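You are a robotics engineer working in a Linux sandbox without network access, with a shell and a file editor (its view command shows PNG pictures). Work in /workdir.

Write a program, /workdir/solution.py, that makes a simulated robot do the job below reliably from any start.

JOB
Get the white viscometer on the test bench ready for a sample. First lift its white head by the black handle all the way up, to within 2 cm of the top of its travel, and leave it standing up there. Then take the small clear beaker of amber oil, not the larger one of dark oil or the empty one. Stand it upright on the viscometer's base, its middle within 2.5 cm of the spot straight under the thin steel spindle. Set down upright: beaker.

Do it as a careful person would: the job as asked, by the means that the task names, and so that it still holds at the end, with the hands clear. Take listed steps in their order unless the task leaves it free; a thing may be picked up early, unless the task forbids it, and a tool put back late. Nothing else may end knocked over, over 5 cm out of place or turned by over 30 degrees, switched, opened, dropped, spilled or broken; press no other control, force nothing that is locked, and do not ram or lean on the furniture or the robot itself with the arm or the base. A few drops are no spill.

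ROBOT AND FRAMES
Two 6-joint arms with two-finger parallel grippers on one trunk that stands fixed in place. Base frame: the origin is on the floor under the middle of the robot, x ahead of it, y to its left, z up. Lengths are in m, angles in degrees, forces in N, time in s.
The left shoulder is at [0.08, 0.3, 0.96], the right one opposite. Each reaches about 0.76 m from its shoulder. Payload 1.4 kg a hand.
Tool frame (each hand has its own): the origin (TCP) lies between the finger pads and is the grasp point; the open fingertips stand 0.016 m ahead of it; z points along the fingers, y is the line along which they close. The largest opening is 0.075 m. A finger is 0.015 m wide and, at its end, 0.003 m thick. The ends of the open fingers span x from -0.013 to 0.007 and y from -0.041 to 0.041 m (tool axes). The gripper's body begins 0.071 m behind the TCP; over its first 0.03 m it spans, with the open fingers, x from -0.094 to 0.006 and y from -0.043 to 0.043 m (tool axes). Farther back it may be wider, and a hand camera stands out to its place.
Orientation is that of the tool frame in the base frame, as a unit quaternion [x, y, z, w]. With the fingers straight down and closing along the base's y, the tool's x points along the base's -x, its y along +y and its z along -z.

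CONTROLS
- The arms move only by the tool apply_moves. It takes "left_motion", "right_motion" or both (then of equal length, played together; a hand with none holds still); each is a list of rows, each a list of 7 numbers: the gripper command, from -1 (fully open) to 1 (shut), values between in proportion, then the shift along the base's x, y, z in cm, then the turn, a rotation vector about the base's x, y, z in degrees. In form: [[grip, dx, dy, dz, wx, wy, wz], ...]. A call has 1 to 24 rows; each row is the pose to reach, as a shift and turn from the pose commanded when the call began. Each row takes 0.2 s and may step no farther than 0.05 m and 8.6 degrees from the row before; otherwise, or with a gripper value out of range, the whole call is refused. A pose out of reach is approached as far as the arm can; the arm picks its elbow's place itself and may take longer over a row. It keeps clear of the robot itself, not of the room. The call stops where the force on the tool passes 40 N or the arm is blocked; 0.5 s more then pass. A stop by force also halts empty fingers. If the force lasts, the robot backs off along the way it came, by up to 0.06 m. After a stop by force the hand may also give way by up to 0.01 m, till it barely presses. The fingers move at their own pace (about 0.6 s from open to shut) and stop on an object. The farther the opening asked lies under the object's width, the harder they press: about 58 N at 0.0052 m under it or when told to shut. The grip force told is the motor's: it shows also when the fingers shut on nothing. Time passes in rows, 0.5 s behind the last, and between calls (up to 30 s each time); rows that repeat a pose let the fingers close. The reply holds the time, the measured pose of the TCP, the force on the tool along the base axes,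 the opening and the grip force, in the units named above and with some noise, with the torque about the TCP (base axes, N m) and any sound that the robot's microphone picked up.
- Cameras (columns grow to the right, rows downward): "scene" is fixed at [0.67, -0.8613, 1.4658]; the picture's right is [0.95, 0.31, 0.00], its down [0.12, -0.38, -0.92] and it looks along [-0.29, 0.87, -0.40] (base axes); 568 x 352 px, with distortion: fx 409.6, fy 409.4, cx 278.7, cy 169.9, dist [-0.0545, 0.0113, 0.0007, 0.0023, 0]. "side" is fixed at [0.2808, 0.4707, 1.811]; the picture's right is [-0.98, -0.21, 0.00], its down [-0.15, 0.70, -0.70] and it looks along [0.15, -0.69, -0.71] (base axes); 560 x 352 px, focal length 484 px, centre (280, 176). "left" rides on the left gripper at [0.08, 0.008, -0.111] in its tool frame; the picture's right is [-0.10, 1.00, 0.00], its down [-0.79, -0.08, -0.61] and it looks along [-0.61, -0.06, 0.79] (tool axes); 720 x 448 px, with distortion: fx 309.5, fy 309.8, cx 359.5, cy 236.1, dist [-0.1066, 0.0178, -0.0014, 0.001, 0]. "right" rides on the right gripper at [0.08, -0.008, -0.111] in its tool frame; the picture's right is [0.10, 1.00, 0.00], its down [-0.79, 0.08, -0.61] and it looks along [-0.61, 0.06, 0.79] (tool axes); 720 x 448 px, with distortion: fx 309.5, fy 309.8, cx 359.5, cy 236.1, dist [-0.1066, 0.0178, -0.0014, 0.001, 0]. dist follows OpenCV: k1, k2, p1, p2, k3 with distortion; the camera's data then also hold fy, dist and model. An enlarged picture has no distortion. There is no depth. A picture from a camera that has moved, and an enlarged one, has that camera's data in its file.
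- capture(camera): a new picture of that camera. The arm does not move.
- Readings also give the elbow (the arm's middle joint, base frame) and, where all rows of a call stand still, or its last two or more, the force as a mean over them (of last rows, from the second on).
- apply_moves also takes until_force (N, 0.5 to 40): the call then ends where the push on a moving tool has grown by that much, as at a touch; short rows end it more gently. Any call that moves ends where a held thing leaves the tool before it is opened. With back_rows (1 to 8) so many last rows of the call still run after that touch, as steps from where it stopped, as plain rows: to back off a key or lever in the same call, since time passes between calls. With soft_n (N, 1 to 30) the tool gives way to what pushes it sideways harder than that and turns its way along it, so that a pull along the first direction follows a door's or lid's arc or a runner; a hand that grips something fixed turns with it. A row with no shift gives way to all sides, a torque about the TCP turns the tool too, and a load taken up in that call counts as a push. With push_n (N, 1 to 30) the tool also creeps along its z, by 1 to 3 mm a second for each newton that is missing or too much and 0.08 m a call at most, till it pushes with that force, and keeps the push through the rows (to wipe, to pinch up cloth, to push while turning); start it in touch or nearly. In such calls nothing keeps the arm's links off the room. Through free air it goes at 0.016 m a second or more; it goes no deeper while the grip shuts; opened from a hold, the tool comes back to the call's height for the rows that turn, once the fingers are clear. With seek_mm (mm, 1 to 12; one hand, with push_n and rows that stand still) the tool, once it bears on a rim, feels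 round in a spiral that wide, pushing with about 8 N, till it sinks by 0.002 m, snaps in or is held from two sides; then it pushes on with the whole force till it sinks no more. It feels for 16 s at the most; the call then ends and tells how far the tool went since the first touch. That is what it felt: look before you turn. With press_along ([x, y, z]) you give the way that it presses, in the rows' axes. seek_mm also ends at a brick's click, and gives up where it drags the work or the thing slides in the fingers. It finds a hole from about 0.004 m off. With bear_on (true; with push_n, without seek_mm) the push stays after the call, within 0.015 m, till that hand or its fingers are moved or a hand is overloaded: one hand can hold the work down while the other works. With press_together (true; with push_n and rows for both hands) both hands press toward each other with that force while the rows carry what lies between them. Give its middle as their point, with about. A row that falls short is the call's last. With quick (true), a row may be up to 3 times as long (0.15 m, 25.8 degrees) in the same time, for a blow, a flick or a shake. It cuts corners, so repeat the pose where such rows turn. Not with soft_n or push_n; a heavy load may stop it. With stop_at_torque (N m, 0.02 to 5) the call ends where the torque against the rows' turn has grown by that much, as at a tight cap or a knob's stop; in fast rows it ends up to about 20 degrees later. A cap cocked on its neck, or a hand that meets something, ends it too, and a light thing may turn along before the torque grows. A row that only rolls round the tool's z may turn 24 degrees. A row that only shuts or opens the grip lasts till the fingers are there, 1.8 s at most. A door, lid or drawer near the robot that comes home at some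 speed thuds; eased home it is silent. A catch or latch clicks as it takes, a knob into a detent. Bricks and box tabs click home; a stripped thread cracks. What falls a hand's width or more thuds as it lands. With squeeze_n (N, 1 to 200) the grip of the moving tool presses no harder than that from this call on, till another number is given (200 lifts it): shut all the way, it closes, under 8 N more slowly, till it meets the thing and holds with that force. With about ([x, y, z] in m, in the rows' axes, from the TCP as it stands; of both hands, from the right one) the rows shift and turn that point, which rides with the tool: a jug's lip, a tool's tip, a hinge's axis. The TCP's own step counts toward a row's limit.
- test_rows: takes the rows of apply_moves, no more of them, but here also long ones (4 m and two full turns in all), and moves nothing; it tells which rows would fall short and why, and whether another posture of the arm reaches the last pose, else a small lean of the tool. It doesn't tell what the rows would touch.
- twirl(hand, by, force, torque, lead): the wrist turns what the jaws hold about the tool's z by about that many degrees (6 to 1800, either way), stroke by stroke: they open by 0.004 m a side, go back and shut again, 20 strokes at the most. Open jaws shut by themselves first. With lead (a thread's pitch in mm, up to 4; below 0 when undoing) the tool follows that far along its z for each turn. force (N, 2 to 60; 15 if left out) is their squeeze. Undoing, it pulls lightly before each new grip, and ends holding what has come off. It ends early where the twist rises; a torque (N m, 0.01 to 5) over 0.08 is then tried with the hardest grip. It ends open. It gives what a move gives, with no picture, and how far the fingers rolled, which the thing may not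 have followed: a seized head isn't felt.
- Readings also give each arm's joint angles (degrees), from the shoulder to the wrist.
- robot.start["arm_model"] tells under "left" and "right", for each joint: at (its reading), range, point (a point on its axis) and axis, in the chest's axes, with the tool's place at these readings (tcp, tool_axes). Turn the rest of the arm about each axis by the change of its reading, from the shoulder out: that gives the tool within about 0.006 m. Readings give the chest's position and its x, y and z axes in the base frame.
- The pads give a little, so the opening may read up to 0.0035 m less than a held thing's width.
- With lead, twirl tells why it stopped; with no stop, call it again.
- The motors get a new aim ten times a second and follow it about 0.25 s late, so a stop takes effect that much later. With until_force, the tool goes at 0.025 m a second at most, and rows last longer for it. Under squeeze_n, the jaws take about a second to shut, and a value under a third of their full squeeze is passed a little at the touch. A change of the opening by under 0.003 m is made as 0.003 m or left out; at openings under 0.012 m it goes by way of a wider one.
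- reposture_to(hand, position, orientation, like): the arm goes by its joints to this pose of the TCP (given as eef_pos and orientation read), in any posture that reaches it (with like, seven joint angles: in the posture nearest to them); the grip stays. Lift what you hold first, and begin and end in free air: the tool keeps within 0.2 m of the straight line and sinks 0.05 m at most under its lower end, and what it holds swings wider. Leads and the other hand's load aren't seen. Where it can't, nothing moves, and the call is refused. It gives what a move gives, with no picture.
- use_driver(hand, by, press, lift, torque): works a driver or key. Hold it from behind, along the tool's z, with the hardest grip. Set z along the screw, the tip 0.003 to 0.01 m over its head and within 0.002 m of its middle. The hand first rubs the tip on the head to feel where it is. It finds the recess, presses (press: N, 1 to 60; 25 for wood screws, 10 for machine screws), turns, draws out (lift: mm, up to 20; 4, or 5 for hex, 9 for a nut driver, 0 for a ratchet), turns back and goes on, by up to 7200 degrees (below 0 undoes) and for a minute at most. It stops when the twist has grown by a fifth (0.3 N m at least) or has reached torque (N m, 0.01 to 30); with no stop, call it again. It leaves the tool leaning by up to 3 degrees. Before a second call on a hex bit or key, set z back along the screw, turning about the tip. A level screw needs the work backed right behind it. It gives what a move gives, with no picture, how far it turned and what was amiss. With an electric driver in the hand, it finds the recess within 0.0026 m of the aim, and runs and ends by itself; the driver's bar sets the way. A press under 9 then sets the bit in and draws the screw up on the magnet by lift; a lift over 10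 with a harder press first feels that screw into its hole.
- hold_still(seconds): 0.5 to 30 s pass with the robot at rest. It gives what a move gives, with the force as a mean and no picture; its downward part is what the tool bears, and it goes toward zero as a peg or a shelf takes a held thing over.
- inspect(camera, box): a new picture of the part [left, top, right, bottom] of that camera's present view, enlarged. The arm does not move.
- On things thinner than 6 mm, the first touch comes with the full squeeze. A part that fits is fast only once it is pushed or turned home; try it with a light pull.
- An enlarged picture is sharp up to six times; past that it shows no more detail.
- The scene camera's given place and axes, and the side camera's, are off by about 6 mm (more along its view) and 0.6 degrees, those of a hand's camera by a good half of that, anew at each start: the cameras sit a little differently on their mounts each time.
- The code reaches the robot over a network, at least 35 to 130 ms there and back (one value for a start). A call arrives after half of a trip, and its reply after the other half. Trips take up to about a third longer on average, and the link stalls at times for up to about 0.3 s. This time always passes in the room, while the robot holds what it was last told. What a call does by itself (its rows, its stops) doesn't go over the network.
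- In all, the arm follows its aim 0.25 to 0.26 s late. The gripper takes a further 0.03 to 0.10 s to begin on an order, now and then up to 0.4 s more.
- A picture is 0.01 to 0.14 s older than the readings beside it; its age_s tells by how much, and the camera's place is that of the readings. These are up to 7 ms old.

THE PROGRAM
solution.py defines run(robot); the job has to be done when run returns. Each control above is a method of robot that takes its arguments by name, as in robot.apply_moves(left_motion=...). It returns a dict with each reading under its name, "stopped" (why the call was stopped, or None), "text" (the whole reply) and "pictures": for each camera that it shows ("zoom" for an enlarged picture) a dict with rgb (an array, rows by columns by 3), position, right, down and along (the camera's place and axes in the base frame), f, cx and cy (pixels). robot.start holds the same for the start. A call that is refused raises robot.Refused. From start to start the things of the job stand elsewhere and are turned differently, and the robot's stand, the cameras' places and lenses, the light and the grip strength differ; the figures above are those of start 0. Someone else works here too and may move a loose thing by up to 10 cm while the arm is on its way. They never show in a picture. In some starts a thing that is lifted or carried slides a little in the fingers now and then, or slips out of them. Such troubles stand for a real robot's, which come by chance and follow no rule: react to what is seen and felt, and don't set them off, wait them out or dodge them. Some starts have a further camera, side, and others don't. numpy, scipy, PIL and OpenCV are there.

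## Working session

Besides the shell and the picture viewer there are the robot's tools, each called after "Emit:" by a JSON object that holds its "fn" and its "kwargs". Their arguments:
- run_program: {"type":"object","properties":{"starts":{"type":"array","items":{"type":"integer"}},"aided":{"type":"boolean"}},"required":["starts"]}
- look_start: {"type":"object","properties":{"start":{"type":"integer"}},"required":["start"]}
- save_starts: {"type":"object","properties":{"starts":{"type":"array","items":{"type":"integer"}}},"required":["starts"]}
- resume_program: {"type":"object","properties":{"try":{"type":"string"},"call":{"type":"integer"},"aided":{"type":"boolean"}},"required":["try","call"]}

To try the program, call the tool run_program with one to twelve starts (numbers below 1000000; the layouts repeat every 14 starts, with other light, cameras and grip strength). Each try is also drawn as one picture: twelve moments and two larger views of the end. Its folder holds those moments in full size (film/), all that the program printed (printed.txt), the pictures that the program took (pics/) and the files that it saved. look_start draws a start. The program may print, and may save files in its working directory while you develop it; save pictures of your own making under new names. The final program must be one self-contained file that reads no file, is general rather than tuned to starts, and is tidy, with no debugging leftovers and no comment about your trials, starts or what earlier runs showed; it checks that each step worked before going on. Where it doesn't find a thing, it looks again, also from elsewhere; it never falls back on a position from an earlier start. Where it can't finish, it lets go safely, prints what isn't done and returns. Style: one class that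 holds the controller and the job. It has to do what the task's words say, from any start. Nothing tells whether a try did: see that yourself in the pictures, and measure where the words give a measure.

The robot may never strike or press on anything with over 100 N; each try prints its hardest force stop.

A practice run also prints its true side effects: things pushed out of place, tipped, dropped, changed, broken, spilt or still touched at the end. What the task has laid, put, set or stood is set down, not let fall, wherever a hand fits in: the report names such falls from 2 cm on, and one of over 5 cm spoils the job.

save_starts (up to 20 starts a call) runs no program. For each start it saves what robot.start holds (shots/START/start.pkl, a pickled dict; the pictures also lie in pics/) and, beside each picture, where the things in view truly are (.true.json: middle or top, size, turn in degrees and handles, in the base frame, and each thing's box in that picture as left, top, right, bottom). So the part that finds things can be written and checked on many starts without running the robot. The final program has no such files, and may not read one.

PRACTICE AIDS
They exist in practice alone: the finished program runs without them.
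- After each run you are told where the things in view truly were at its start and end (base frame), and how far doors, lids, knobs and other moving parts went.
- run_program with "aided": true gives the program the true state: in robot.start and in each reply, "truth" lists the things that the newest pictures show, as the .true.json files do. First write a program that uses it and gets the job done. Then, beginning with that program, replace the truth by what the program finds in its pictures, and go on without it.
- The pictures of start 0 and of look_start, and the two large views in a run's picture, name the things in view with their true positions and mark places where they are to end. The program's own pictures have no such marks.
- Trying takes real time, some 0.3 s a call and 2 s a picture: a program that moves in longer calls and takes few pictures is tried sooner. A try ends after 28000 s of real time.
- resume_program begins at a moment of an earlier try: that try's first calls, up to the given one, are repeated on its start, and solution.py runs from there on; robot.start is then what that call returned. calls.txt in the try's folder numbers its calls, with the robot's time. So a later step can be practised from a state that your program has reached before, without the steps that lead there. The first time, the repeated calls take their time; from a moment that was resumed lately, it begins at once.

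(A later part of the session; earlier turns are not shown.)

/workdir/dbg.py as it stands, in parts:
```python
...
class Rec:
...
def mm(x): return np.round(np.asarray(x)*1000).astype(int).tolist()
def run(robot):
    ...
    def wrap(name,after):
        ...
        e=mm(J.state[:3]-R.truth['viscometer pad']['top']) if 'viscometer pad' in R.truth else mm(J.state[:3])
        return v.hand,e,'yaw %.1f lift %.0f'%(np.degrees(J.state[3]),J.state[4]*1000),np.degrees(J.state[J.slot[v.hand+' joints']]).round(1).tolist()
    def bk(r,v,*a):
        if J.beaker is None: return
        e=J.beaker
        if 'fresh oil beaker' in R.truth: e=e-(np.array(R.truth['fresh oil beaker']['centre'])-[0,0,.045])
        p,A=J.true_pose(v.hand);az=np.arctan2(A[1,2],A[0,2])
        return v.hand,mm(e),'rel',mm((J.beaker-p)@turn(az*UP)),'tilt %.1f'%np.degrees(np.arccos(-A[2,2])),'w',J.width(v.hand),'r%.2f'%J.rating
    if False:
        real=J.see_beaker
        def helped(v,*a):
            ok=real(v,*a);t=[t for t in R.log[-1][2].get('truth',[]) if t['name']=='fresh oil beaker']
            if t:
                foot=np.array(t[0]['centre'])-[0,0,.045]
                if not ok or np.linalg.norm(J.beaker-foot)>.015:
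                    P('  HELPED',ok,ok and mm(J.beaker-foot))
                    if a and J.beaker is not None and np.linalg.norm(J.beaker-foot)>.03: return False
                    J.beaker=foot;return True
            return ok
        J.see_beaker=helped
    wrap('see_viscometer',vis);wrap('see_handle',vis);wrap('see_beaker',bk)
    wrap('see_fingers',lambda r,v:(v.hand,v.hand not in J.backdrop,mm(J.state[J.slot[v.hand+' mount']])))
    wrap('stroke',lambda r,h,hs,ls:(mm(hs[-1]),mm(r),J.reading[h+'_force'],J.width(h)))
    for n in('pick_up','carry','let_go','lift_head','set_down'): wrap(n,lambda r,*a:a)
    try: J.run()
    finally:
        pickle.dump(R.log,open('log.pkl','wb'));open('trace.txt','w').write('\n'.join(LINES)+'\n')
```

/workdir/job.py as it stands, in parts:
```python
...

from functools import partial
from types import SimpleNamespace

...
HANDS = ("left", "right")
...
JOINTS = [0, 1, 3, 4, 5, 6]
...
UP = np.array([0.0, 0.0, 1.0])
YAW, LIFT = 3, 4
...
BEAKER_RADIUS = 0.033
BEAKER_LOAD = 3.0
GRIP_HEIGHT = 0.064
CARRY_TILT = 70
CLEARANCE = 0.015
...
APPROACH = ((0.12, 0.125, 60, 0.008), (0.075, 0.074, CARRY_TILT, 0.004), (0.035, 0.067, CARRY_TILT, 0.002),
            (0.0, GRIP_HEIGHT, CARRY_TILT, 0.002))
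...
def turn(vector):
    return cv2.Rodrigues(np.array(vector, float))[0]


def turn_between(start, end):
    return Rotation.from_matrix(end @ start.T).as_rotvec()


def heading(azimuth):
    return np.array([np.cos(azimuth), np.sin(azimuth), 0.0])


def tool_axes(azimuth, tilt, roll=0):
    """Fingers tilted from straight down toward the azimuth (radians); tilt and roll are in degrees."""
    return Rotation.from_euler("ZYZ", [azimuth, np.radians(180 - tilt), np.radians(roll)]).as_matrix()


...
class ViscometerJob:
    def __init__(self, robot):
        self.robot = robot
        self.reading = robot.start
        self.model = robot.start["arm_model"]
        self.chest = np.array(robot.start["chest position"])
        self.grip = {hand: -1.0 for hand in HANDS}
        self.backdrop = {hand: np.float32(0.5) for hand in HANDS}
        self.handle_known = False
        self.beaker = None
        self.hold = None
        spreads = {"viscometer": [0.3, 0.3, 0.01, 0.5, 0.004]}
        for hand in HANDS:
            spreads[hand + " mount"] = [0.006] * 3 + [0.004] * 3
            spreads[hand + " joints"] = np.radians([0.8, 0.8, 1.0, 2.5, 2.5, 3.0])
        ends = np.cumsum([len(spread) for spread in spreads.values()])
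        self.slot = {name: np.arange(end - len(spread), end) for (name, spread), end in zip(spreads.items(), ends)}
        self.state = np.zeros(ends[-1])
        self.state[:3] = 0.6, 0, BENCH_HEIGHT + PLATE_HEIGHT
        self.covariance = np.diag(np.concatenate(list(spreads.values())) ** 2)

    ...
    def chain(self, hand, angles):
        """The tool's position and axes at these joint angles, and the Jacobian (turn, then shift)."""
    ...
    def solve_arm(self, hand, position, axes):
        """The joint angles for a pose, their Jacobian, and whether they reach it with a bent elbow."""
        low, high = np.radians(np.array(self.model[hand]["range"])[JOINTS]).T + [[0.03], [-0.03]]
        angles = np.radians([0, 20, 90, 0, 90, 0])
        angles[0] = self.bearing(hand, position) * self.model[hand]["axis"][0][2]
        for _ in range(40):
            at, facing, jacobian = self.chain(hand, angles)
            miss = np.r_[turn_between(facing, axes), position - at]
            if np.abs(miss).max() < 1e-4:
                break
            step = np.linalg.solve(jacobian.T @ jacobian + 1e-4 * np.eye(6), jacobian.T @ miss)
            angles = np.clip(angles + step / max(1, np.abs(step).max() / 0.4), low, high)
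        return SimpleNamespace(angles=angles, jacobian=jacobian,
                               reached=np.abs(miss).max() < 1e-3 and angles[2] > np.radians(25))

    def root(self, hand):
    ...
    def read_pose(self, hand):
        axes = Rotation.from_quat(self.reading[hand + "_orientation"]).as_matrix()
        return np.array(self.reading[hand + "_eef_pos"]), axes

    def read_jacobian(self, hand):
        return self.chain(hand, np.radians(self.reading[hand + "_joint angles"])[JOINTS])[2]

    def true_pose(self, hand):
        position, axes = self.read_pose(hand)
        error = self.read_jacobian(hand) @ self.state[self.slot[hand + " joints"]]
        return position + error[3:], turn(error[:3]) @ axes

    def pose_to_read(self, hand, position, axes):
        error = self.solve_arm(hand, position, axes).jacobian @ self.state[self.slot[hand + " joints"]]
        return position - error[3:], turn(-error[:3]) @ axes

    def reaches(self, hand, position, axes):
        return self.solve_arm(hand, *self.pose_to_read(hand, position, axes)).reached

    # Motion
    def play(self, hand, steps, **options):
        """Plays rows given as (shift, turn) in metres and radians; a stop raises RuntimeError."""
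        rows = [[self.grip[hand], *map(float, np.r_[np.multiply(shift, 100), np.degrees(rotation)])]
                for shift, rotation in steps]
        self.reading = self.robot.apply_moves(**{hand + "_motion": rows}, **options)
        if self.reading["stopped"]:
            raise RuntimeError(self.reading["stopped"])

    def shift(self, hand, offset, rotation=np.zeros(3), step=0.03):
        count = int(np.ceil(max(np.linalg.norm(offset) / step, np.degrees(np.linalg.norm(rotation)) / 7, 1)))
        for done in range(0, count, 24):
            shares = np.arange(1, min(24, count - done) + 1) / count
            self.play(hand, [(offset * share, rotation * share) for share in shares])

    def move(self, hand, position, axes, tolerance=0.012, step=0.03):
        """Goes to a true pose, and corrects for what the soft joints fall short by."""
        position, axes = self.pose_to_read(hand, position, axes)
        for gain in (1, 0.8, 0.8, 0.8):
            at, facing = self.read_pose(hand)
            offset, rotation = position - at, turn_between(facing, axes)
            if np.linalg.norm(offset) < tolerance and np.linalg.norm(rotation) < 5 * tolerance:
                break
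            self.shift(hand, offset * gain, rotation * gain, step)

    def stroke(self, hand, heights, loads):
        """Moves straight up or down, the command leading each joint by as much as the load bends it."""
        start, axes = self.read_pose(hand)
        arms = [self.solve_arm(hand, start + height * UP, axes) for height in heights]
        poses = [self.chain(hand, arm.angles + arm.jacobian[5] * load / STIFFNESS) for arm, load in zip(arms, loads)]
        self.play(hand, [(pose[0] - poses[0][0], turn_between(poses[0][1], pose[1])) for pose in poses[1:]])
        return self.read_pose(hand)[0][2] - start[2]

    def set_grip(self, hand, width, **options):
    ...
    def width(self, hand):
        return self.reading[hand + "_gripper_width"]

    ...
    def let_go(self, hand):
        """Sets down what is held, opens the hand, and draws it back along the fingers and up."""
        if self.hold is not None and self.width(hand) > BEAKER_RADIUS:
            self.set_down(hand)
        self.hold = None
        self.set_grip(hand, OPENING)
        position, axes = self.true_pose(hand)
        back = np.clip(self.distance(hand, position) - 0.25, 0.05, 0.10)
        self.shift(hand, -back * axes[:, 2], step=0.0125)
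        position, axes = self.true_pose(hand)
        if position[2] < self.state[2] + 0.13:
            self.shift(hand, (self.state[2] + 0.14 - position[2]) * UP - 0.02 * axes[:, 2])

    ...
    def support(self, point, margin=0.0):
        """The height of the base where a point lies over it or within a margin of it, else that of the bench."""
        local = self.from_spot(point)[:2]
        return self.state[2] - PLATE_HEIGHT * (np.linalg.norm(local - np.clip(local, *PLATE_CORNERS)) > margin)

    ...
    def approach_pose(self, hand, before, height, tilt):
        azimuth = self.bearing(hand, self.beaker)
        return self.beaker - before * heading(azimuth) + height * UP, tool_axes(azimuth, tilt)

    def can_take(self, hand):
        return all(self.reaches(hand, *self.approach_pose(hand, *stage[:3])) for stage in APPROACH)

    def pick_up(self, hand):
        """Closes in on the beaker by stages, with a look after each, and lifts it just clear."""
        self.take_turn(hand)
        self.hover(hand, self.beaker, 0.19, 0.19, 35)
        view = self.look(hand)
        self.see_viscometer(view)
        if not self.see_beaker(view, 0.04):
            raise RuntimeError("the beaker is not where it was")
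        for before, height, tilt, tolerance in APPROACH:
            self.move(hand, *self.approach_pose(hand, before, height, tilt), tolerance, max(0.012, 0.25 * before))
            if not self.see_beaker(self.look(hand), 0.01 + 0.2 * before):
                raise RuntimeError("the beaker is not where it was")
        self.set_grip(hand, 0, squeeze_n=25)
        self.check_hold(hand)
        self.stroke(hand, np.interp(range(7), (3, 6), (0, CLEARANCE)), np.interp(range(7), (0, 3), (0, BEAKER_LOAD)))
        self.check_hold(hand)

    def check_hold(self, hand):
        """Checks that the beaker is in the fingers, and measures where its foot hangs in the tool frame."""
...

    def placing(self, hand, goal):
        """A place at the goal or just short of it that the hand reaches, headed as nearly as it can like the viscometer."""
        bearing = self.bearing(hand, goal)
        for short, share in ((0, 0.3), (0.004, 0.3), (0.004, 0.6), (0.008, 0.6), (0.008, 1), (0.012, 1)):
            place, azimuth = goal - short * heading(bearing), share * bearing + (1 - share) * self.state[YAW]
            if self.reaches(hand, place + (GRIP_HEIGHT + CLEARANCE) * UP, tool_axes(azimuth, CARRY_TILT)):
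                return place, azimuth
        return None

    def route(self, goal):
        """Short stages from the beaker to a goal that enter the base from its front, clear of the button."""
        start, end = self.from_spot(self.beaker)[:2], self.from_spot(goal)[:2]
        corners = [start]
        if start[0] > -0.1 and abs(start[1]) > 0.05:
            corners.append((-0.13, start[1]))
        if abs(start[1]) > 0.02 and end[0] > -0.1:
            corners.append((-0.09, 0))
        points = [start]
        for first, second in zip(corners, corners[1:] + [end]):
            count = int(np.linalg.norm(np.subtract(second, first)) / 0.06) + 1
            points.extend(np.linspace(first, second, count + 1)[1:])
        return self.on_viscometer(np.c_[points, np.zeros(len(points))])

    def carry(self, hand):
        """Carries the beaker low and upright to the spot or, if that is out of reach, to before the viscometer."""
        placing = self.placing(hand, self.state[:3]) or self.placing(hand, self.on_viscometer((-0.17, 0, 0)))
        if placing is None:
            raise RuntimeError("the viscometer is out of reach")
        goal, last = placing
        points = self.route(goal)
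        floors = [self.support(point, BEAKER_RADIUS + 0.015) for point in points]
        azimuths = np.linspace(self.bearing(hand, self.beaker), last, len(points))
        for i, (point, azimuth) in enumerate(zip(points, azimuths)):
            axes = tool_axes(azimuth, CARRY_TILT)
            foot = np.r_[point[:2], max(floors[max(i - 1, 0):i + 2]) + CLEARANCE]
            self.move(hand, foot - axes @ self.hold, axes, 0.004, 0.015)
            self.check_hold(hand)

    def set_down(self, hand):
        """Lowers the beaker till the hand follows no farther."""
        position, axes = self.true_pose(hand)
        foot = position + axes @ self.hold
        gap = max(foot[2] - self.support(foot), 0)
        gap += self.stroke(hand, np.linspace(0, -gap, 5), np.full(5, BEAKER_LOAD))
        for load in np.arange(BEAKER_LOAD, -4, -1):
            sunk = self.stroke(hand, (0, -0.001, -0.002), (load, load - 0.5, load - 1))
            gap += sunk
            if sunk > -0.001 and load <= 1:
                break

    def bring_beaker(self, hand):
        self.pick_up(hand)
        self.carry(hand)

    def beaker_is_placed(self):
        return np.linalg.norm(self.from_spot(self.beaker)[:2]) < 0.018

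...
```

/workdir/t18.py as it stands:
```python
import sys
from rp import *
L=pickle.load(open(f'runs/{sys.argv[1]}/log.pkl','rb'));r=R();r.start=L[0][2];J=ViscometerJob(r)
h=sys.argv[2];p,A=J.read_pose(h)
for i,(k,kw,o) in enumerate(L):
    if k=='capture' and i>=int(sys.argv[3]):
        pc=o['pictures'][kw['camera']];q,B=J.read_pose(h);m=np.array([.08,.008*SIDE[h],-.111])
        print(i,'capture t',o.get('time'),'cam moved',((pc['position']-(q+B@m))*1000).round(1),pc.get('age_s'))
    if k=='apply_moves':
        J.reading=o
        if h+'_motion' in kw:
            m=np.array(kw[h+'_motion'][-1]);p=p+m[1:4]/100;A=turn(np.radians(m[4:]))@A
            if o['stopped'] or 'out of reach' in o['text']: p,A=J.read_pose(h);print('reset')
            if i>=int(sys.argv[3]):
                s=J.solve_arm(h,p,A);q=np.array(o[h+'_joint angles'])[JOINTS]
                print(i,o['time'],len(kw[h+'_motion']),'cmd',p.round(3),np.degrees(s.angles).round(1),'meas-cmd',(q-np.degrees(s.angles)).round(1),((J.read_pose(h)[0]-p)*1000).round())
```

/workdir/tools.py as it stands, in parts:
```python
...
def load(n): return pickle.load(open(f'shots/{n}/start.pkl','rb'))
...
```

```bash
cd /workdir; python3 t18.py 011_start9 right 45; python3 t18.py 011_start9 left 45; cat runs/011_start9/trace.txt | grep -v "see_fingers  ('.*False" | tail -30
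```

```text
45 61.6 4 cmd [0.618 0.055 0.979] [32.4 43.1 74.1 -9.4 88.9 -2.7] meas-cmd [0.3 2.  0.8 2.2 0.4 0.1] [ -7.  -2. -36.]
46 62.4 1 cmd [0.62  0.054 0.983] [32.1 42.9 73.9 -9.6 88.5 -3. ] meas-cmd [0.3 2.2 0.9 2.4 0.6 0.4] [ -8.  -2. -40.]
47 63.2 1 cmd [0.62  0.054 0.986] [32.1 42.8 73.6 -9.5 88.4 -3.2] meas-cmd [0.2 2.  1.2 2.2 0.3 0.3] [ -8.  -3. -41.]
48 capture t None cam moved [ 0.   0.5 -0.4] 0.045
49 65.1 4 cmd [0.643 0.006 0.988] [ 27.2  41.6  75.4 -10.3  87.2  -3.8] meas-cmd [0.2 2.1 0.3 2.6 0.  0.2] [ -7.  -1. -35.]
50 65.9 1 cmd [0.642 0.004 0.984] [ 27.1  41.5  76.4 -10.8  87.3  -3.8] meas-cmd [ 0.2  2.1  0.   2.8  0.  -0. ] [ -6.  -2. -33.]
51 capture t None cam moved [ 0.   0.3 -0.4] 0.04
52 67.7 4 cmd [ 0.663 -0.044  0.981] [ 22.1  41.5  76.8 -11.   85.7  -4. ] meas-cmd [0.3 1.8 0.3 2.6 0.5 0.1] [ -6.  -2. -31.]
53 capture t None cam moved [ 0.   0.4 -0.5] 0.038
54 69.2 3 cmd [ 0.705 -0.045  0.979] [21.2 51.6 59.  -3.1 87.6 -3.6] meas-cmd [ 0.3 -0.   1.8  1.9 -0.3 -0.2] [-10.   0. -21.]
55 70.0 1 cmd [ 0.708 -0.047  0.971] [21.1 53.  57.8 -2.4 88.1 -3.2] meas-cmd [ 0.3  0.1  1.4  1.9 -0.1 -0.3] [ -9.   1. -20.]
56 capture t None cam moved [ 0.3  0.1 -0.3] 0.032
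57 71.6 3 cmd [ 0.75  -0.048  0.968] [20.3 75.8 13.8 19.1 90.6 -2.3] meas-cmd [ 0.2  0.2  2.5  2.1 -0.2 -0.2] [ -9.  -1. -30.]
58 72.4 1 cmd [ 0.75  -0.047  0.976] [20.4 73.3 17.8 16.5 90.6 -2.3] meas-cmd [ 0.2  0.7 -0.9  2.7 -0.  -0.2] [ -5.   0. -11.]
59 73.2 1 cmd [ 0.747 -0.047  0.963] [20.4 71.3 23.6 14.3 90.4 -2.2] meas-cmd [ 0.2  6.  -7.7  7.2  0.1 -0.2] [ -7.  -1. -39.]
60 74.2 2 cmd [ 0.748 -0.047  0.983] [20.4 69.9 23.6 13.7 90.3 -2.2] meas-cmd [ 0.1  5.1 -6.   6.3  0.1 -0.1] [ -6.  -1. -38.]
61 capture t None cam moved [ 0.1  0.7 -0.9] 0.048
62 76.0 4 cmd [ 0.749 -0.046  0.949] [20.4 68.5 34.   4.7 90.3 -2.2] meas-cmd [ 0.1 -1.1  0.7 -0.1  0.1 -0.1] [-1.  0.  9.]
63 77.0 2 cmd [ 0.748 -0.047  0.934] [20.4 69.7 33.5  5.9 90.3 -2.2] meas-cmd [ 0.3 -0.9  1.   0.3  0.1 -0.1] [-3.  2.  2.]
64 78.0 2 cmd [ 0.745 -0.048  0.919] [20.4 70.6 33.5  6.8 90.3 -2.2] meas-cmd [ 0.2 -1.9  1.3 -0.7  0.1 -0.1] [-1.  1. 17.]
65 79.0 2 cmd [ 0.742 -0.049  0.904] [20.4 71.5 33.6  7.7 90.3 -2.2] meas-cmd [ 0.1 -1.6 -0.4 -1.8 -0.  -0.1] [ 5.  3. 29.]
66 80.0 2 cmd [ 0.739 -0.05   0.89 ] [20.4 72.5 33.5  8.6 90.3 -2.2] meas-cmd [ 0.1 -2.1 -0.8 -2.8  0.  -0.1] [ 9.  5. 43.]
67 81.0 2 cmd [ 0.736 -0.051  0.875] [20.4 73.4 33.5  9.6 90.3 -2.2] meas-cmd [ 0.1 -2.4 -1.5 -4.3  0.  -0.3] [14.  7. 57.]
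68 82.2 2 cmd [ 0.736 -0.051  0.875] [20.4 73.4 33.5  9.6 90.3 -2.2] meas-cmd [ 0.2 -0.8 -2.1 -1.1  0.1 -0.1] [ 8.  4. 30.]
69 84.6 9 cmd [ 0.648 -0.083  0.91 ] [ 20.5  42.6  84.  -10.1  90.3  -2.2] meas-cmd [ 0.   1.1 -0.7  0.6  0.1 -0.1] [ 0.  0. -8.]
70 86.0 4 cmd [ 0.631 -0.089  1.025] [20.5 32.3 74.1 10.1 90.4 -2.1] meas-cmd [ 0.1  0.9  0.5 -0.2  0.  -0.2] [ -0.   1. -12.]
71 88.0 7 cmd [ 0.482 -0.146  1.132] [20.4 17.5 56.1 63.5 90.2 -2.4] meas-cmd [ 0.1  1.2 -0.8  0.4  0.1  0.1] [ 3.  1. -5.]
72 capture t None cam moved [ 0.1  0.1 -0.1] 0.034
73 91.8 11 cmd [ 0.248 -0.333  1.102] [-12.  -26.1  97.   81.2  84.3 -13. ] meas-cmd [ 0.2  0.  -0.4 -0.3  0.4  0.2] [ 2. -1.  2.]
48 capture t None cam moved [ 370.5 -369.6 -244.5] 0.045
51 capture t None cam moved [ 390.2 -412.5 -240.8] 0.04
53 capture t None cam moved [ 406.  -452.6 -242.6] 0.038
56 capture t None cam moved [ 444.6 -447.5 -240.8] 0.032
61 capture t None cam moved [ 483.9 -441.8 -246. ] 0.048
72 capture t None cam moved [ 226.  -538.6   -2.5] 0.034
25 see_viscometer True ('right', [11, 6, -1], 'yaw 0.4 lift 104', [-0.2, 0.1, -0.1, -2.2, -0.3, 2.5]) 0.1s
25 see_beaker True ('right', [12, 5, -3], 'rel', [203, 7, -208], 'tilt 34.7', 'w', 0.0746, 'r0.90') 0.4s
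28   HELPED True [16, 5, -3]
28 see_beaker True ('right', [0, 0, 0], 'rel', [107, 2, -118], 'tilt 59.8', 'w', 0.0746, 'r0.92') 0.8s
30 see_beaker True ('right', [9, 1, 0], 'rel', [81, -4, -77], 'tilt 70.1', 'w', 0.0746, 'r0.96') 0.5s
33 see_beaker True ('right', [11, 2, 0], 'rel', [37, -1, -67], 'tilt 70.3', 'w', 0.0746, 'r0.94') 0.6s
35 see_beaker True ('right', [11, 2, 1], 'rel', [0, 1, -64], 'tilt 70.0', 'w', 0.0746, 'r0.92') 0.6s
37 see_beaker True ('right', [12, 2, 1], 'rel', [0, 0, -65], 'tilt 69.8', 'w', 0.0659, 'r0.93') 0.5s
38 stroke  (15, 6, [-6.8, -5.6, -2.9], 0.0659) 0.0s
39 see_beaker True ('right', [12, 3, 2], 'rel', [1, -1, -64], 'tilt 69.3', 'w', 0.0659, 'r0.94') 0.3s
39 pick_up  ('right',) 4.4s
44 see_beaker True ('right', [10, 4, 3], 'rel', [0, -1, -65], 'tilt 70.1', 'w', 0.0659, 'r0.93') 0.3s
48 see_beaker True ('right', [11, 1, 2], 'rel', [0, -1, -65], 'tilt 69.8', 'w', 0.0659, 'r0.94') 0.3s
51 see_beaker True ('right', [12, 1, 1], 'rel', [-1, -1, -65], 'tilt 70.3', 'w', 0.0659, 'r0.96') 0.2s
53 see_beaker True ('right', [11, 1, 1], 'rel', [-1, -1, -65], 'tilt 70.2', 'w', 0.0659, 'r0.96') 0.2s
56 see_beaker True ('right', [10, -1, 1], 'rel', [-2, -1, -66], 'tilt 70.3', 'w', 0.0653, 'r0.93') 0.2s
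61   HELPED True [3, -1, -23]
61 see_beaker True ('right', [0, 0, 0], 'rel', [-6, 2, -43], 'tilt 69.6', 'w', 0.0653, 'r0.94') 0.1s
61 carry  ('right',) 2.0s
62 stroke  (-34, 14, [-16.3, -6.6, 0.4], 0.0653) 0.0s
63 stroke  (-2, -22, [1.5, 0.6, 0.2], 0.0653) 0.0s
64 stroke  (-2, 0, [4.8, 1.4, 3.6], 0.0653) 0.0s
65 stroke  (-2, -2, [-2.8, -1.3, 4.1], 0.0653) 0.0s
66 stroke  (-2, -1, [-6.3, -2.2, 3.8], 0.0653) 0.0s
67 stroke  (-2, -1, [-11.4, -3.6, 2.8], 0.0653) 0.0s
67 set_down  ('right',) 0.0s
70 let_go  ('right',) 0.0s
72 see_viscometer True ('right', [11, 6, -1], 'yaw 0.4 lift 104', [-0.2, 0.1, -0.1, -2.3, -0.6, 2.5]) 0.1s
72 see_handle True ('right', [11, 6, -1], 'yaw 0.5 lift 104', [0.1, 0.1, -0.1, -2.3, -0.4, 2.5]) 0.2s
72 see_beaker True ('right', [12, 6, -3], 'rel', [280, 0, -259], 'tilt 44.4', 'w', 0.075, 'r0.89') 0.5s
```

```bash
cd /workdir; python3 - <<'E'
import pickle,numpy as np
L=pickle.load(open('runs/011_start9/log.pkl','rb'))
print(L[0][2]['arm_model'])
print(L[0][2]['chest position'])
for i,(k,kw,o) in enumerate(L):
    if i>=44:
        t={t['name']:t for t in o.get('truth') or []}
        b=t.get('fresh oil beaker')
        print(i,k,o.get('time'),o.get('left_eef_pos'),o.get('right_eef_pos'),b and b['centre'], o.get('right_force'))
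E
for s in 0 1 2 3 4 5 6 7 8 9 10 11 12 13; do python3 -c "
import pickle
s=pickle.load(open('shots/$s/start.pkl','rb'));print($s,s['chest position'],s['arm_model']['left']['point'][0],s['arm_model']['right']['point'][0])"; done
```

```text
{'left': {'at': [-0.25, 26.55, 0.0, 93.31, 59.88, 90.33, -0.29], 'range': [[-148.0, 173.0], [-88.0, 118.0], [0.0, 0.0], [2.0, 175.0], [-88.0, 88.0], [2.0, 178.0], [-118.0, 118.0]], 'point': [[0.06, 0.3, -0.0409], [0.08, 0.3001, 0.0], [0.08, 0.3001, 0.0], [0.198, 0.3006, 0.2362], [0.4403, 0.3016, 0.1662], [0.4802, 0.3018, 0.0924], [0.4408, 0.3019, 0.0569]], 'axis': [[0.0, 0.0, -1.0], [-0.0043, 1.0, 0.0], [0.0, 0.0, 0.0], [-0.0043, 1.0, 0.0], [-0.0043, 1.0, 0.0], [1.0, 0.0043, 0.0046], [-0.0045, -0.0058, 1.0]], 'slides': [False, False, False, False, False, False, False], 'tcp': [0.3974, 0.3026, -0.0743], 'tool_axes': [[-1.0, 0.0007, -0.0045], [0.0006, 1.0, 0.0058], [0.0045, 0.0058, -1.0]]}, 'right': {'at': [-0.25, 7.9, 0.0, 118.42, 53.77, 89.68, -0.2], 'range': [[-148.0, 173.0], [-88.0, 118.0], [0.0, 0.0], [2.0, 175.0], [-88.0, 88.0], [2.0, 178.0], [-118.0, 118.0]], 'point': [[0.06, -0.3, -0.0409], [0.08, -0.3001, 0.0], [0.08, -0.3001, 0.0], [0.1163, -0.3002, 0.2615], [0.3492, -0.3012, 0.1647], [0.3886, -0.3014, 0.0906], [0.349, -0.3011, 0.0554]], 'axis': [[0.0, 0.0, 1.0], [0.0044, 1.0, 0.0], [0.0, 0.0, 0.0], [0.0044, 1.0, 0.0], [0.0044, 1.0, 0.0], [-1.0, 0.0044, 0.0017], [-0.0017, 0.0056, -1.0]], 'slides': [False, False, False, False, False, False, False], 'tcp': [0.3048, -0.3003, -0.0755], 'tool_axes': [[-1.0, 0.0009, 0.0017], [0.0009, 1.0, 0.0056], [-0.0017, 0.0056, -1.0]]}}
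[0.0001, 0.0002, 0.96]
44 capture None None None [0.583, 0.099, 0.933] None
45 apply_moves 61.6 [0.2626, 0.3301, 1.1039] [0.6105, 0.053, 0.9427] [0.603, 0.054, 0.929] [2.3, 1.5, -3.9]
46 apply_moves 62.4 [0.2626, 0.3301, 1.1038] [0.6118, 0.0512, 0.9428] [0.604, 0.052, 0.929] [-0.2, -0.8, -4.8]
47 apply_moves 63.2 [0.2626, 0.3301, 1.1038] [0.612, 0.0509, 0.9458] [0.605, 0.052, 0.932] [1.1, 1.0, -3.6]
48 capture None None None [0.605, 0.052, 0.932] None
49 apply_moves 65.1 [0.2626, 0.33, 1.1038] [0.6362, 0.0051, 0.9526] [0.631, 0.004, 0.939] [7.8, 3.3, -1.9]
50 apply_moves 65.9 [0.2626, 0.33, 1.1038] [0.6361, 0.0021, 0.9505] [0.629, 0.003, 0.937] [4.2, 2.8, -2.0]
51 capture None None None [0.629, 0.003, 0.937] None
52 apply_moves 67.7 [0.2626, 0.3301, 1.1038] [0.6572, -0.0457, 0.9491] [0.651, -0.045, 0.936] [2.4, 2.7, -2.9]
53 capture None None None [0.651, -0.045, 0.936] None
54 apply_moves 69.2 [0.2625, 0.3301, 1.1038] [0.6952, -0.0452, 0.9578] [0.688, -0.044, 0.944] [-12.7, -4.1, -3.2]
55 apply_moves 70.0 [0.2625, 0.3301, 1.1038] [0.6985, -0.0458, 0.9508] [0.692, -0.045, 0.937] [-10.3, -3.1, -3.9]
56 capture None None None [0.692, -0.045, 0.937] None
57 apply_moves 71.6 [0.2625, 0.3301, 1.1038] [0.7413, -0.0484, 0.9384] [0.745, -0.044, 0.953] [2.2, 0.7, -1.9]
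58 apply_moves 72.4 [0.2625, 0.3301, 1.1038] [0.745, -0.0467, 0.9653] [0.744, -0.045, 0.946] [-4.5, -2.2, 0.1]
59 apply_moves 73.2 [0.2625, 0.33, 1.1037] [0.74, -0.0477, 0.9231] [0.742, -0.045, 0.927] [0.3, -0.1, -2.1]
60 apply_moves 74.2 [0.2625, 0.3301, 1.1037] [0.7421, -0.0478, 0.9445] [0.742, -0.045, 0.959] [5.6, 2.1, -3.3]
61 capture None None None [0.741, -0.046, 0.954] None
62 apply_moves 76.0 [0.2625, 0.33, 1.1037] [0.7481, -0.046, 0.9581] [0.733, -0.048, 0.923] [-16.3, -6.6, 0.4]
63 apply_moves 77.0 [0.2624, 0.3301, 1.1037] [0.7443, -0.0448, 0.9361] [0.737, -0.047, 0.923] [1.5, 0.6, 0.2]
64 apply_moves 78.0 [0.2624, 0.33, 1.1037] [0.7446, -0.0461, 0.9357] [0.737, -0.047, 0.922] [4.8, 1.4, 3.6]
65 apply_moves 79.0 [0.2624, 0.3301, 1.1037] [0.7477, -0.0457, 0.9335] [0.738, -0.047, 0.921] [-2.8, -1.3, 4.1]
66 apply_moves 80.0 [0.2624, 0.3301, 1.1037] [0.7484, -0.0451, 0.9325] [0.739, -0.047, 0.921] [-6.3, -2.2, 3.8]
67 apply_moves 81.0 [0.2624, 0.3301, 1.1037] [0.7505, -0.0443, 0.9316] [0.741, -0.046, 0.921] [-11.4, -3.6, 2.8]
68 apply_moves 82.2 [0.2624, 0.33, 1.1037] [0.7438, -0.0466, 0.9052] [0.741, -0.046, 0.921] [-1.5, -0.5, 3.2]
69 apply_moves 84.6 [0.2624, 0.33, 1.1037] [0.6482, -0.0827, 0.9015] [0.741, -0.046, 0.921] [6.9, 2.3, -0.7]
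70 apply_moves 86.0 [0.2624, 0.33, 1.1037] [0.6307, -0.0888, 1.013] [0.741, -0.046, 0.921] [-1.0, -0.8, -3.7]
71 apply_moves 88.0 [0.2624, 0.33, 1.1036] [0.4845, -0.1442, 1.1273] [0.741, -0.046, 0.921] [4.5, 1.1, 1.9]
72 capture None None None [0.741, -0.046, 0.921] None
73 apply_moves 91.8 [0.2623, 0.33, 1.1036] [0.2498, -0.3337, 1.1039] [0.741, -0.046, 0.921] [2.9, 1.7, 4.3]
0 [-0.0, -0.0, 0.9601] [0.06, 0.3, -0.0409] [0.06, -0.3, -0.0409]
1 [0.0, 0.0, 0.96] [0.06, 0.3, -0.0409] [0.06, -0.3, -0.0409]
2 [0.0, 0.0, 0.96] [0.06, 0.3, -0.0409] [0.06, -0.3, -0.0409]
3 [0.0, 0.0001, 0.9601] [0.06, 0.3, -0.0409] [0.06, -0.3, -0.0409]
4 [0.0, 0.0001, 0.9601] [0.06, 0.3, -0.0409] [0.06, -0.3, -0.0409]
5 [-0.0001, -0.0, 0.96] [0.06, 0.3, -0.0409] [0.06, -0.3, -0.0409]
6 [-0.0001, -0.0, 0.9602] [0.06, 0.3, -0.0409] [0.06, -0.3, -0.0409]
7 [-0.0, -0.0001, 0.96] [0.06, 0.3, -0.0409] [0.06, -0.3, -0.0409]
8 [0.0001, -0.0, 0.9601] [0.06, 0.3, -0.0409] [0.06, -0.3, -0.0409]
9 [0.0001, 0.0002, 0.96] [0.06, 0.3, -0.0409] [0.06, -0.3, -0.0409]
10 [-0.0, -0.0, 0.9598] [0.06, 0.3, -0.0409] [0.06, -0.3, -0.0409]
11 [0.0002, 0.0, 0.9601] [0.06, 0.3, -0.0409] [0.06, -0.3, -0.0409]
12 [0.0001, 0.0, 0.9599] [0.06, 0.3, -0.0409] [0.06, -0.3, -0.0409]
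13 [0.0001, 0.0001, 0.96] [0.06, 0.3, -0.0409] [0.06, -0.3, -0.0409]
```

```bash
cd /workdir; cp job.py job_v1.py; python3 - <<'E'
import re
s=open('job.py').read()
def rep(a,b):
    global s
    assert s.count(a)==1,(s.count(a),a)
    s=s.replace(a,b)
rep("from functools import partial\n","from contextlib import suppress\nfrom functools import partial\n")
rep("BEAKER_LOAD = 3.0","BEAKER_LOAD = 3.5")
rep("""        self.backdrop = {""","""        self.command = {hand: self.read_pose(hand) for hand in HANDS}
        self.backdrop = {""")
rep('''"""The joint angles for a pose, their Jacobian, and whether they reach it with a bent elbow."""''',
    '''"""The joint angles for a pose, their Jacobian, and the elbow's bend in degrees (0 if out of reach)."""''')
rep("""        return SimpleNamespace(angles=angles, jacobian=jacobian,
                               reached=np.abs(miss).max() < 1e-3 and angles[2] > np.radians(25))
""","""        bend = np.degrees(angles[2]) if np.abs(miss).max() < 1e-3 else 0
        return SimpleNamespace(angles=angles, jacobian=jacobian, bend=bend)
""")
rep("""    def read_jacobian(self, hand):
        return self.chain(hand, np.radians(self.reading[hand + "_joint angles"])[JOINTS])[2]
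""","""    def read_angles(self, hand):
        return np.radians(self.reading[hand + "_joint angles"])[JOINTS]

    def read_jacobian(self, hand):
        return self.chain(hand, self.read_angles(hand))[2]
""")
rep("""    def reaches(self, hand, position, axes):
        return self.solve_arm(hand, *self.pose_to_read(hand, position, axes)).reached
""","""    def elbow_bend(self, hand, position, axes):
        return self.solve_arm(hand, *self.pose_to_read(hand, position, axes)).bend
""")
a=s.index('        if self.reading["stopped"]:');b=s.index("    def stroke(")
s=s[:a]+'''        if self.reading["stopped"]:
            self.command[hand] = self.read_pose(hand)
            raise RuntimeError(self.reading["stopped"])
        position, axes = self.command[hand]
        self.command[hand] = position + steps[-1][0], turn(steps[-1][1]) @ axes

    def shift(self, hand, offset, rotation=np.zeros(3), step=0.03):
        """Shifts and turns the commanded pose, easing in and out, and slower where a joint has far to go."""
        position, axes = self.read_pose(hand)
        swing = self.solve_arm(hand, position + offset, turn(rotation) @ axes).angles - self.read_angles(hand)
        length = max(np.linalg.norm(offset), 0.35 * np.linalg.norm(rotation), 0.25 * np.abs(swing[:3]).max())
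        count = int(length / step) + 1
        shares = (1 - np.cos(np.linspace(0, np.pi, count + 1))) / 2
        for first in range(0, count, 24):
            self.play(hand, [(offset * part, rotation * part) for part in shares[first + 1:first + 25] - shares[first]])

    def move(self, hand, position, axes, tolerance=0.012, step=0.03):
        """Goes to a true pose, and corrects for what the soft joints fall short by."""
        position, axes = self.pose_to_read(hand, position, axes)
        for gain in (1, 0.8, 0.8, 0.8):
            at, facing = self.read_pose(hand)
            offset, rotation = position - at, turn_between(facing, axes)
            if np.linalg.norm(offset) < tolerance and np.linalg.norm(rotation) < 5 * tolerance:
                break
            self.shift(hand, offset * gain, rotation * gain, step)

'''+s[b:]
rep("""        if self.hold is not None and self.width(hand) > BEAKER_RADIUS:
            self.set_down(hand)
        self.hold = None
""","""        if self.hold is not None and self.width(hand) > BEAKER_RADIUS:
            with suppress(RuntimeError):
                self.set_down(hand)
        self.hold = None
""")
rep("return all(self.reaches(hand, *self.approach_pose(hand, *stage[:3])) for stage in APPROACH)",
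    "return all(self.elbow_bend(hand, *self.approach_pose(hand, *stage[:3])) > 25 for stage in APPROACH)")
rep("""        self.check_hold(hand)
        self.stroke(""","""        self.check_hold(hand)
        self.command[hand] = self.read_pose(hand)
        self.stroke(""")
a=s.index('    def placing(');b=s.index("    def route(")
s=s[:a]+'''    def placing(self, hand, goal):
        """A place at the goal or just short of it, and an azimuth, that leave the elbow as well bent as may be."""
        bearing = self.bearing(hand, goal)
        for bend in (42, 36, 30):
            for short, share in ((0, 0.3), (0.004, 0.3), (0.004, 0.6), (0.007, 0.6), (0.01, 0.6), (0.012, 0.8)):
                place, azimuth = goal - short * heading(bearing), share * bearing + (1 - share) * self.state[YAW]
                if self.elbow_bend(hand, place + (GRIP_HEIGHT + CLEARANCE) * UP, tool_axes(azimuth, CARRY_TILT)) > bend:
                    return place, azimuth
        return None

'''+s[b:]
rep("self.move(hand, foot - axes @ self.hold, axes, 0.004, 0.015)","self.move(hand, foot - axes @ self.hold, axes, 0.005, 0.01)")
a=s.index('    def set_down(');b=s.index("    def bring_beaker(")
s=s[:a]+'''    def set_down(self, hand):
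        """Lowers the beaker onto what is under it, and takes back the lead that has borne its weight."""
        position, axes = self.true_pose(hand)
        foot = position + axes @ self.hold
        gap = max(foot[2] - self.support(foot, 0.01), 0)
        (position, axes), (aim, facing) = self.read_pose(hand), self.command[hand]
        self.shift(hand, position - gap * UP - aim, turn_between(facing, axes), 0.004)

'''+s[b:]
rep("[:2]) < 0.018","[:2]) < 0.02")
open('job.py','w').write(s)
d=open('dbg.py').read()
a=d.index("    if False:");b=d.index("    wrap('see_viscometer'")
d=d[:a]+d[b:]
d=d.replace("    for n in('pick_up'","    wrap('placing',lambda r,h,g:r and (mm(r[0]-g),np.degrees(r[1]).round(1)))\n    for n in('pick_up'")
open('dbg.py','w').write(d)
E
cat job.py dbg.py > solution.py
cat > t19.py <<'E'
import sys,pickle,numpy as np
L=pickle.load(open(f'runs/{sys.argv[1]}/log.pkl','rb'))
for i,(k,kw,o) in enumerate(L):
    if i>=int(sys.argv[2]) and k=='apply_moves':
        h='left' if 'left_motion' in kw else 'right';m=kw[h+'_motion']
        t={t['name']:t for t in o.get('truth') or []};b=t.get('fresh oil beaker')
        print(i,h[0],len(m),np.round(m[-1],1).tolist(),np.round(o[h+'_eef_pos'],3).tolist(),'elb',o[h+'_joint angles'][3],b and b['centre'],o[h+'_gripper_width'],kw['caller'])
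E
```

```text
(no output)
```

Emit:
{"fn": "run_program", "kwargs": {"starts": [9,4,1], "aided": true}}

```text
start 9: the program ran to its end; ended at 94 s after 62 calls; force stops 0; side effects: none; picture: runs/012_start9/film.png
truly, at the start (base frame, m): viscometer head middle [0.773, -0.05, 1.05], slid to 0.105 (shut 0.0, open 0.105); fresh oil beaker middle [0.581, 0.101, 0.905], turned -34.0 degrees; viscometer pad top [0.74, -0.05, 0.876], turned 90.0 degrees; empty beaker middle [0.511, -0.23, 0.905], turned -90.0 degrees; spring cartridge middle [0.56, 0.62, 0.887], turned -90.0 degrees; bench scale tare button middle [0.754, 0.295, 0.879], slid to -0.0 (shut 0.0, open 0.002); red cartridge plunger middle [0.56, 0.62, 0.931], slid to -0.0 (shut 0.0, open 0.026); particle counter door middle [0.641, -0.428, 1.004], turned to 0.0 degrees (shut 0.0, open 110.0); pressure switch middle [0.637, -0.29, 0.668], turned -150.0 degrees; pressure switch middle [0.636, -0.221, 0.668], turned 148.0 degrees; switches drawer middle [0.68, -0.255, 0.682], slid to 0.0 (shut 0.0, open 0.384); viscometer button middle [0.71, -0.115, 0.884], slid to -0.0 (shut 0.0, open 0.005); bench scale middle [0.84, 0.35, 0.869], turned -90.0 degrees
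truly, at the end (base frame, m): viscometer head middle [0.773, -0.05, 1.155], slid to 0.0 (shut 0.0, open 0.105); fresh oil beaker middle [0.732, -0.049, 0.921], turned -57.0 degrees; viscometer pad top [0.74, -0.05, 0.876], turned 90.0 degrees; empty beaker middle [0.511, -0.23, 0.905], turned -90.0 degrees; particle counter door middle [0.641, -0.428, 1.004], turned to 0.0 degrees (shut 0.0, open 110.0)
truly, parts that move: viscometer head slides from 0 (shut) to 105 (open) mm: 105 at the start, 0 to 105 on the way, 0 at the end; bench scale tare button slides from 0 (shut) to 2 (open) mm: -0 at the start, -0 to -0 on the way, -0 at the end; red cartridge plunger slides from 0 (shut) to 26 (open) mm: -0 at the start, -0 to -0 on the way, -0 at the end; particle counter door turns from 0 (shut) to 110 (open) degrees: 0 at the start, 0 to 0 on the way, 0 at the end; switches drawer slides from 0 (shut) to 384 (open) mm: 0 at the start, 0 to 0 on the way, 0 at the end; viscometer button slides from 0 (shut) to 5 (open) mm: -0 at the start, -0 to -0 on the way, -0 at the end; viscometer spindle turns from 0 (shut) to 360 (open) degrees: 0 at the start, 0 to 0 on the way, 0 at the end; sipper probe slides from 0 (shut) to 155 (open) mm: 0 at the start, 0 to 0 on the way, 0 at the end
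Done: the head is up and the beaker is under the spindle.

start 4: the program ran to its end; ended at 98 s after 65 calls; force stops 0; side effects: none; picture: runs/012_start4/film.png
truly, at the start (base frame, m): viscometer head middle [0.773, -0.05, 1.05], slid to 0.105 (shut 0.0, open 0.105); fresh oil beaker middle [0.64, 0.081, 0.905], turned 55.0 degrees; viscometer pad top [0.74, -0.05, 0.876], turned 90.0 degrees; empty beaker middle [0.617, -0.23, 0.905], turned -90.0 degrees; particle counter door middle [0.641, -0.428, 1.004], turned to 0.0 degrees (shut 0.0, open 110.0); pressure switch middle [0.636, -0.221, 0.668], turned 148.0 degrees; switches drawer middle [0.68, -0.255, 0.682], slid to 0.0 (shut 0.0, open 0.384); bench scale tare button middle [0.754, 0.295, 0.879], slid to -0.0 (shut 0.0, open 0.002); spring cartridge middle [0.56, 0.62, 0.887], turned -90.0 degrees; viscometer button middle [0.71, -0.115, 0.884], slid to -0.0 (shut 0.0, open 0.005); viscometer spindle middle [0.74, -0.05, 0.919], turned to 0.0 degrees (shut 0.0, open 360.0); aluminium test block middle [0.618, -0.607, 0.676], turned -85.0 degrees; bench scale middle [0.84, 0.35, 0.869], turned -90.0 degrees
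truly, at the end (base frame, m): viscometer head middle [0.773, -0.05, 1.155], slid to 0.0 (shut 0.0, open 0.105); fresh oil beaker middle [0.731, -0.045, 0.921], turned 39.0 degrees; viscometer pad top [0.74, -0.05, 0.876], turned 90.0 degrees; particle counter door middle [0.641, -0.428, 1.004], turned to 0.0 degrees (shut 0.0, open 110.0); empty beaker middle [0.617, -0.23, 0.905], turned -90.0 degrees
truly, parts that move: viscometer head slides from 0 (shut) to 105 (open) mm: 105 at the start, 0 to 105 on the way, 0 at the end; particle counter door turns from 0 (shut) to 110 (open) degrees: 0 at the start, 0 to 0 on the way, 0 at the end; switches drawer slides from 0 (shut) to 384 (open) mm: 0 at the start, 0 to 0 on the way, 0 at the end; bench scale tare button slides from 0 (shut) to 2 (open) mm: -0 at the start, -0 to -0 on the way, -0 at the end; viscometer button slides from 0 (shut) to 5 (open) mm: -0 at the start, -0 to -0 on the way, -0 at the end; viscometer spindle turns from 0 (shut) to 360 (open) degrees: 0 at the start, 0 to 0 on the way, 0 at the end; sipper probe slides from 0 (shut) to 155 (open) mm: 0 at the start, 0 to 0 on the way, 0 at the end
Done: the head is up and the beaker is under the spindle.

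start 1: the program ran to its end; ended at 82 s after 58 calls; force stops 0; side effects: none; picture: runs/012_start1/film.png
truly, at the start (base frame, m): viscometer head middle [0.623, -0.1, 1.05], slid to 0.105 (shut 0.0, open 0.105); fresh oil beaker middle [0.405, -0.022, 0.905], turned 43.0 degrees; viscometer pad top [0.59, -0.1, 0.876], turned 90.0 degrees; empty beaker middle [0.445, -0.28, 0.905], turned -90.0 degrees; bench scale tare button middle [0.604, 0.245, 0.879], slid to -0.0 (shut 0.0, open 0.002); pressure switch middle [0.416, -0.274, 0.668], turned 167.0 degrees; pressure switch middle [0.415, -0.338, 0.668], turned 149.0 degrees; spring cartridge middle [0.41, 0.57, 0.887], turned -90.0 degrees; particle counter door middle [0.491, -0.478, 1.004], turned to 0.0 degrees (shut 0.0, open 110.0); viscometer button middle [0.56, -0.165, 0.884], slid to -0.0 (shut 0.0, open 0.005); bench scale middle [0.69, 0.3, 0.869], turned -90.0 degrees; switches drawer middle [0.53, -0.305, 0.682], slid to 0.0 (shut 0.0, open 0.384); viscometer spindle middle [0.59, -0.1, 0.919], turned to 0.0 degrees (shut 0.0, open 360.0); spring cartridge middle [0.41, 0.67, 0.887], turned -90.0 degrees; spring tester crosshead middle [0.61, 0.6, 1.041], slid to 0.0 (shut 0.0, open 0.06); used oil beaker middle [0.725, -0.3, 0.915], turned -90.0 degrees
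truly, at the end (base frame, m): viscometer head middle [0.623, -0.1, 1.155], slid to 0.0 (shut 0.0, open 0.105); fresh oil beaker middle [0.592, -0.095, 0.921], turned 11.0 degrees; viscometer pad top [0.59, -0.1, 0.876], turned 90.0 degrees; empty beaker middle [0.445, -0.28, 0.905], turned -90.0 degrees; particle counter door middle [0.491, -0.478, 1.004], turned to 0.0 degrees (shut 0.0, open 110.0); sipper probe middle [0.59, -0.475, 1.17], slid to 0.0 (shut 0.0, open 0.155); viscometer button middle [0.56, -0.165, 0.884], slid to -0.0 (shut 0.0, open 0.005); green cartridge plunger middle [0.41, 0.67, 0.931], slid to -0.0 (shut 0.0, open 0.026); bench scale tare button middle [0.604, 0.245, 0.879], slid to -0.0 (shut 0.0, open 0.002); viscometer spindle middle [0.59, -0.1, 1.024], turned to 0.0 degrees (shut 0.0, open 360.0); particle counter button middle [0.491, -0.662, 0.97], slid to -0.0 (shut 0.0, open 0.005); spring tester crosshead middle [0.61, 0.6, 1.041], slid to 0.0 (shut 0.0, open 0.06)
truly, parts that move: viscometer head slides from 0 (shut) to 105 (open) mm: 105 at the start, 0 to 105 on the way, 0 at the end; bench scale tare button slides from 0 (shut) to 2 (open) mm: -0 at the start, -0 to -0 on the way, -0 at the end; particle counter door turns from 0 (shut) to 110 (open) degrees: 0 at the start, 0 to 0 on the way, 0 at the end; viscometer button slides from 0 (shut) to 5 (open) mm: -0 at the start, -0 to -0 on the way, -0 at the end; switches drawer slides from 0 (shut) to 384 (open) mm: 0 at the start, 0 to 0 on the way, 0 at the end; viscometer spindle turns from 0 (shut) to 360 (open) degrees: 0 at the start, 0 to 0 on the way, 0 at the end; spring tester crosshead slides from 0 (shut) to 60 (open) mm: 0 at the start, 0 to 0 on the way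, 0 at the end; sipper probe slides from 0 (shut) to 155 (open) mm: 0 at the start, 0 to 0 on the way, 0 at the end
Done: the head is up and the beaker is under the spindle.
```

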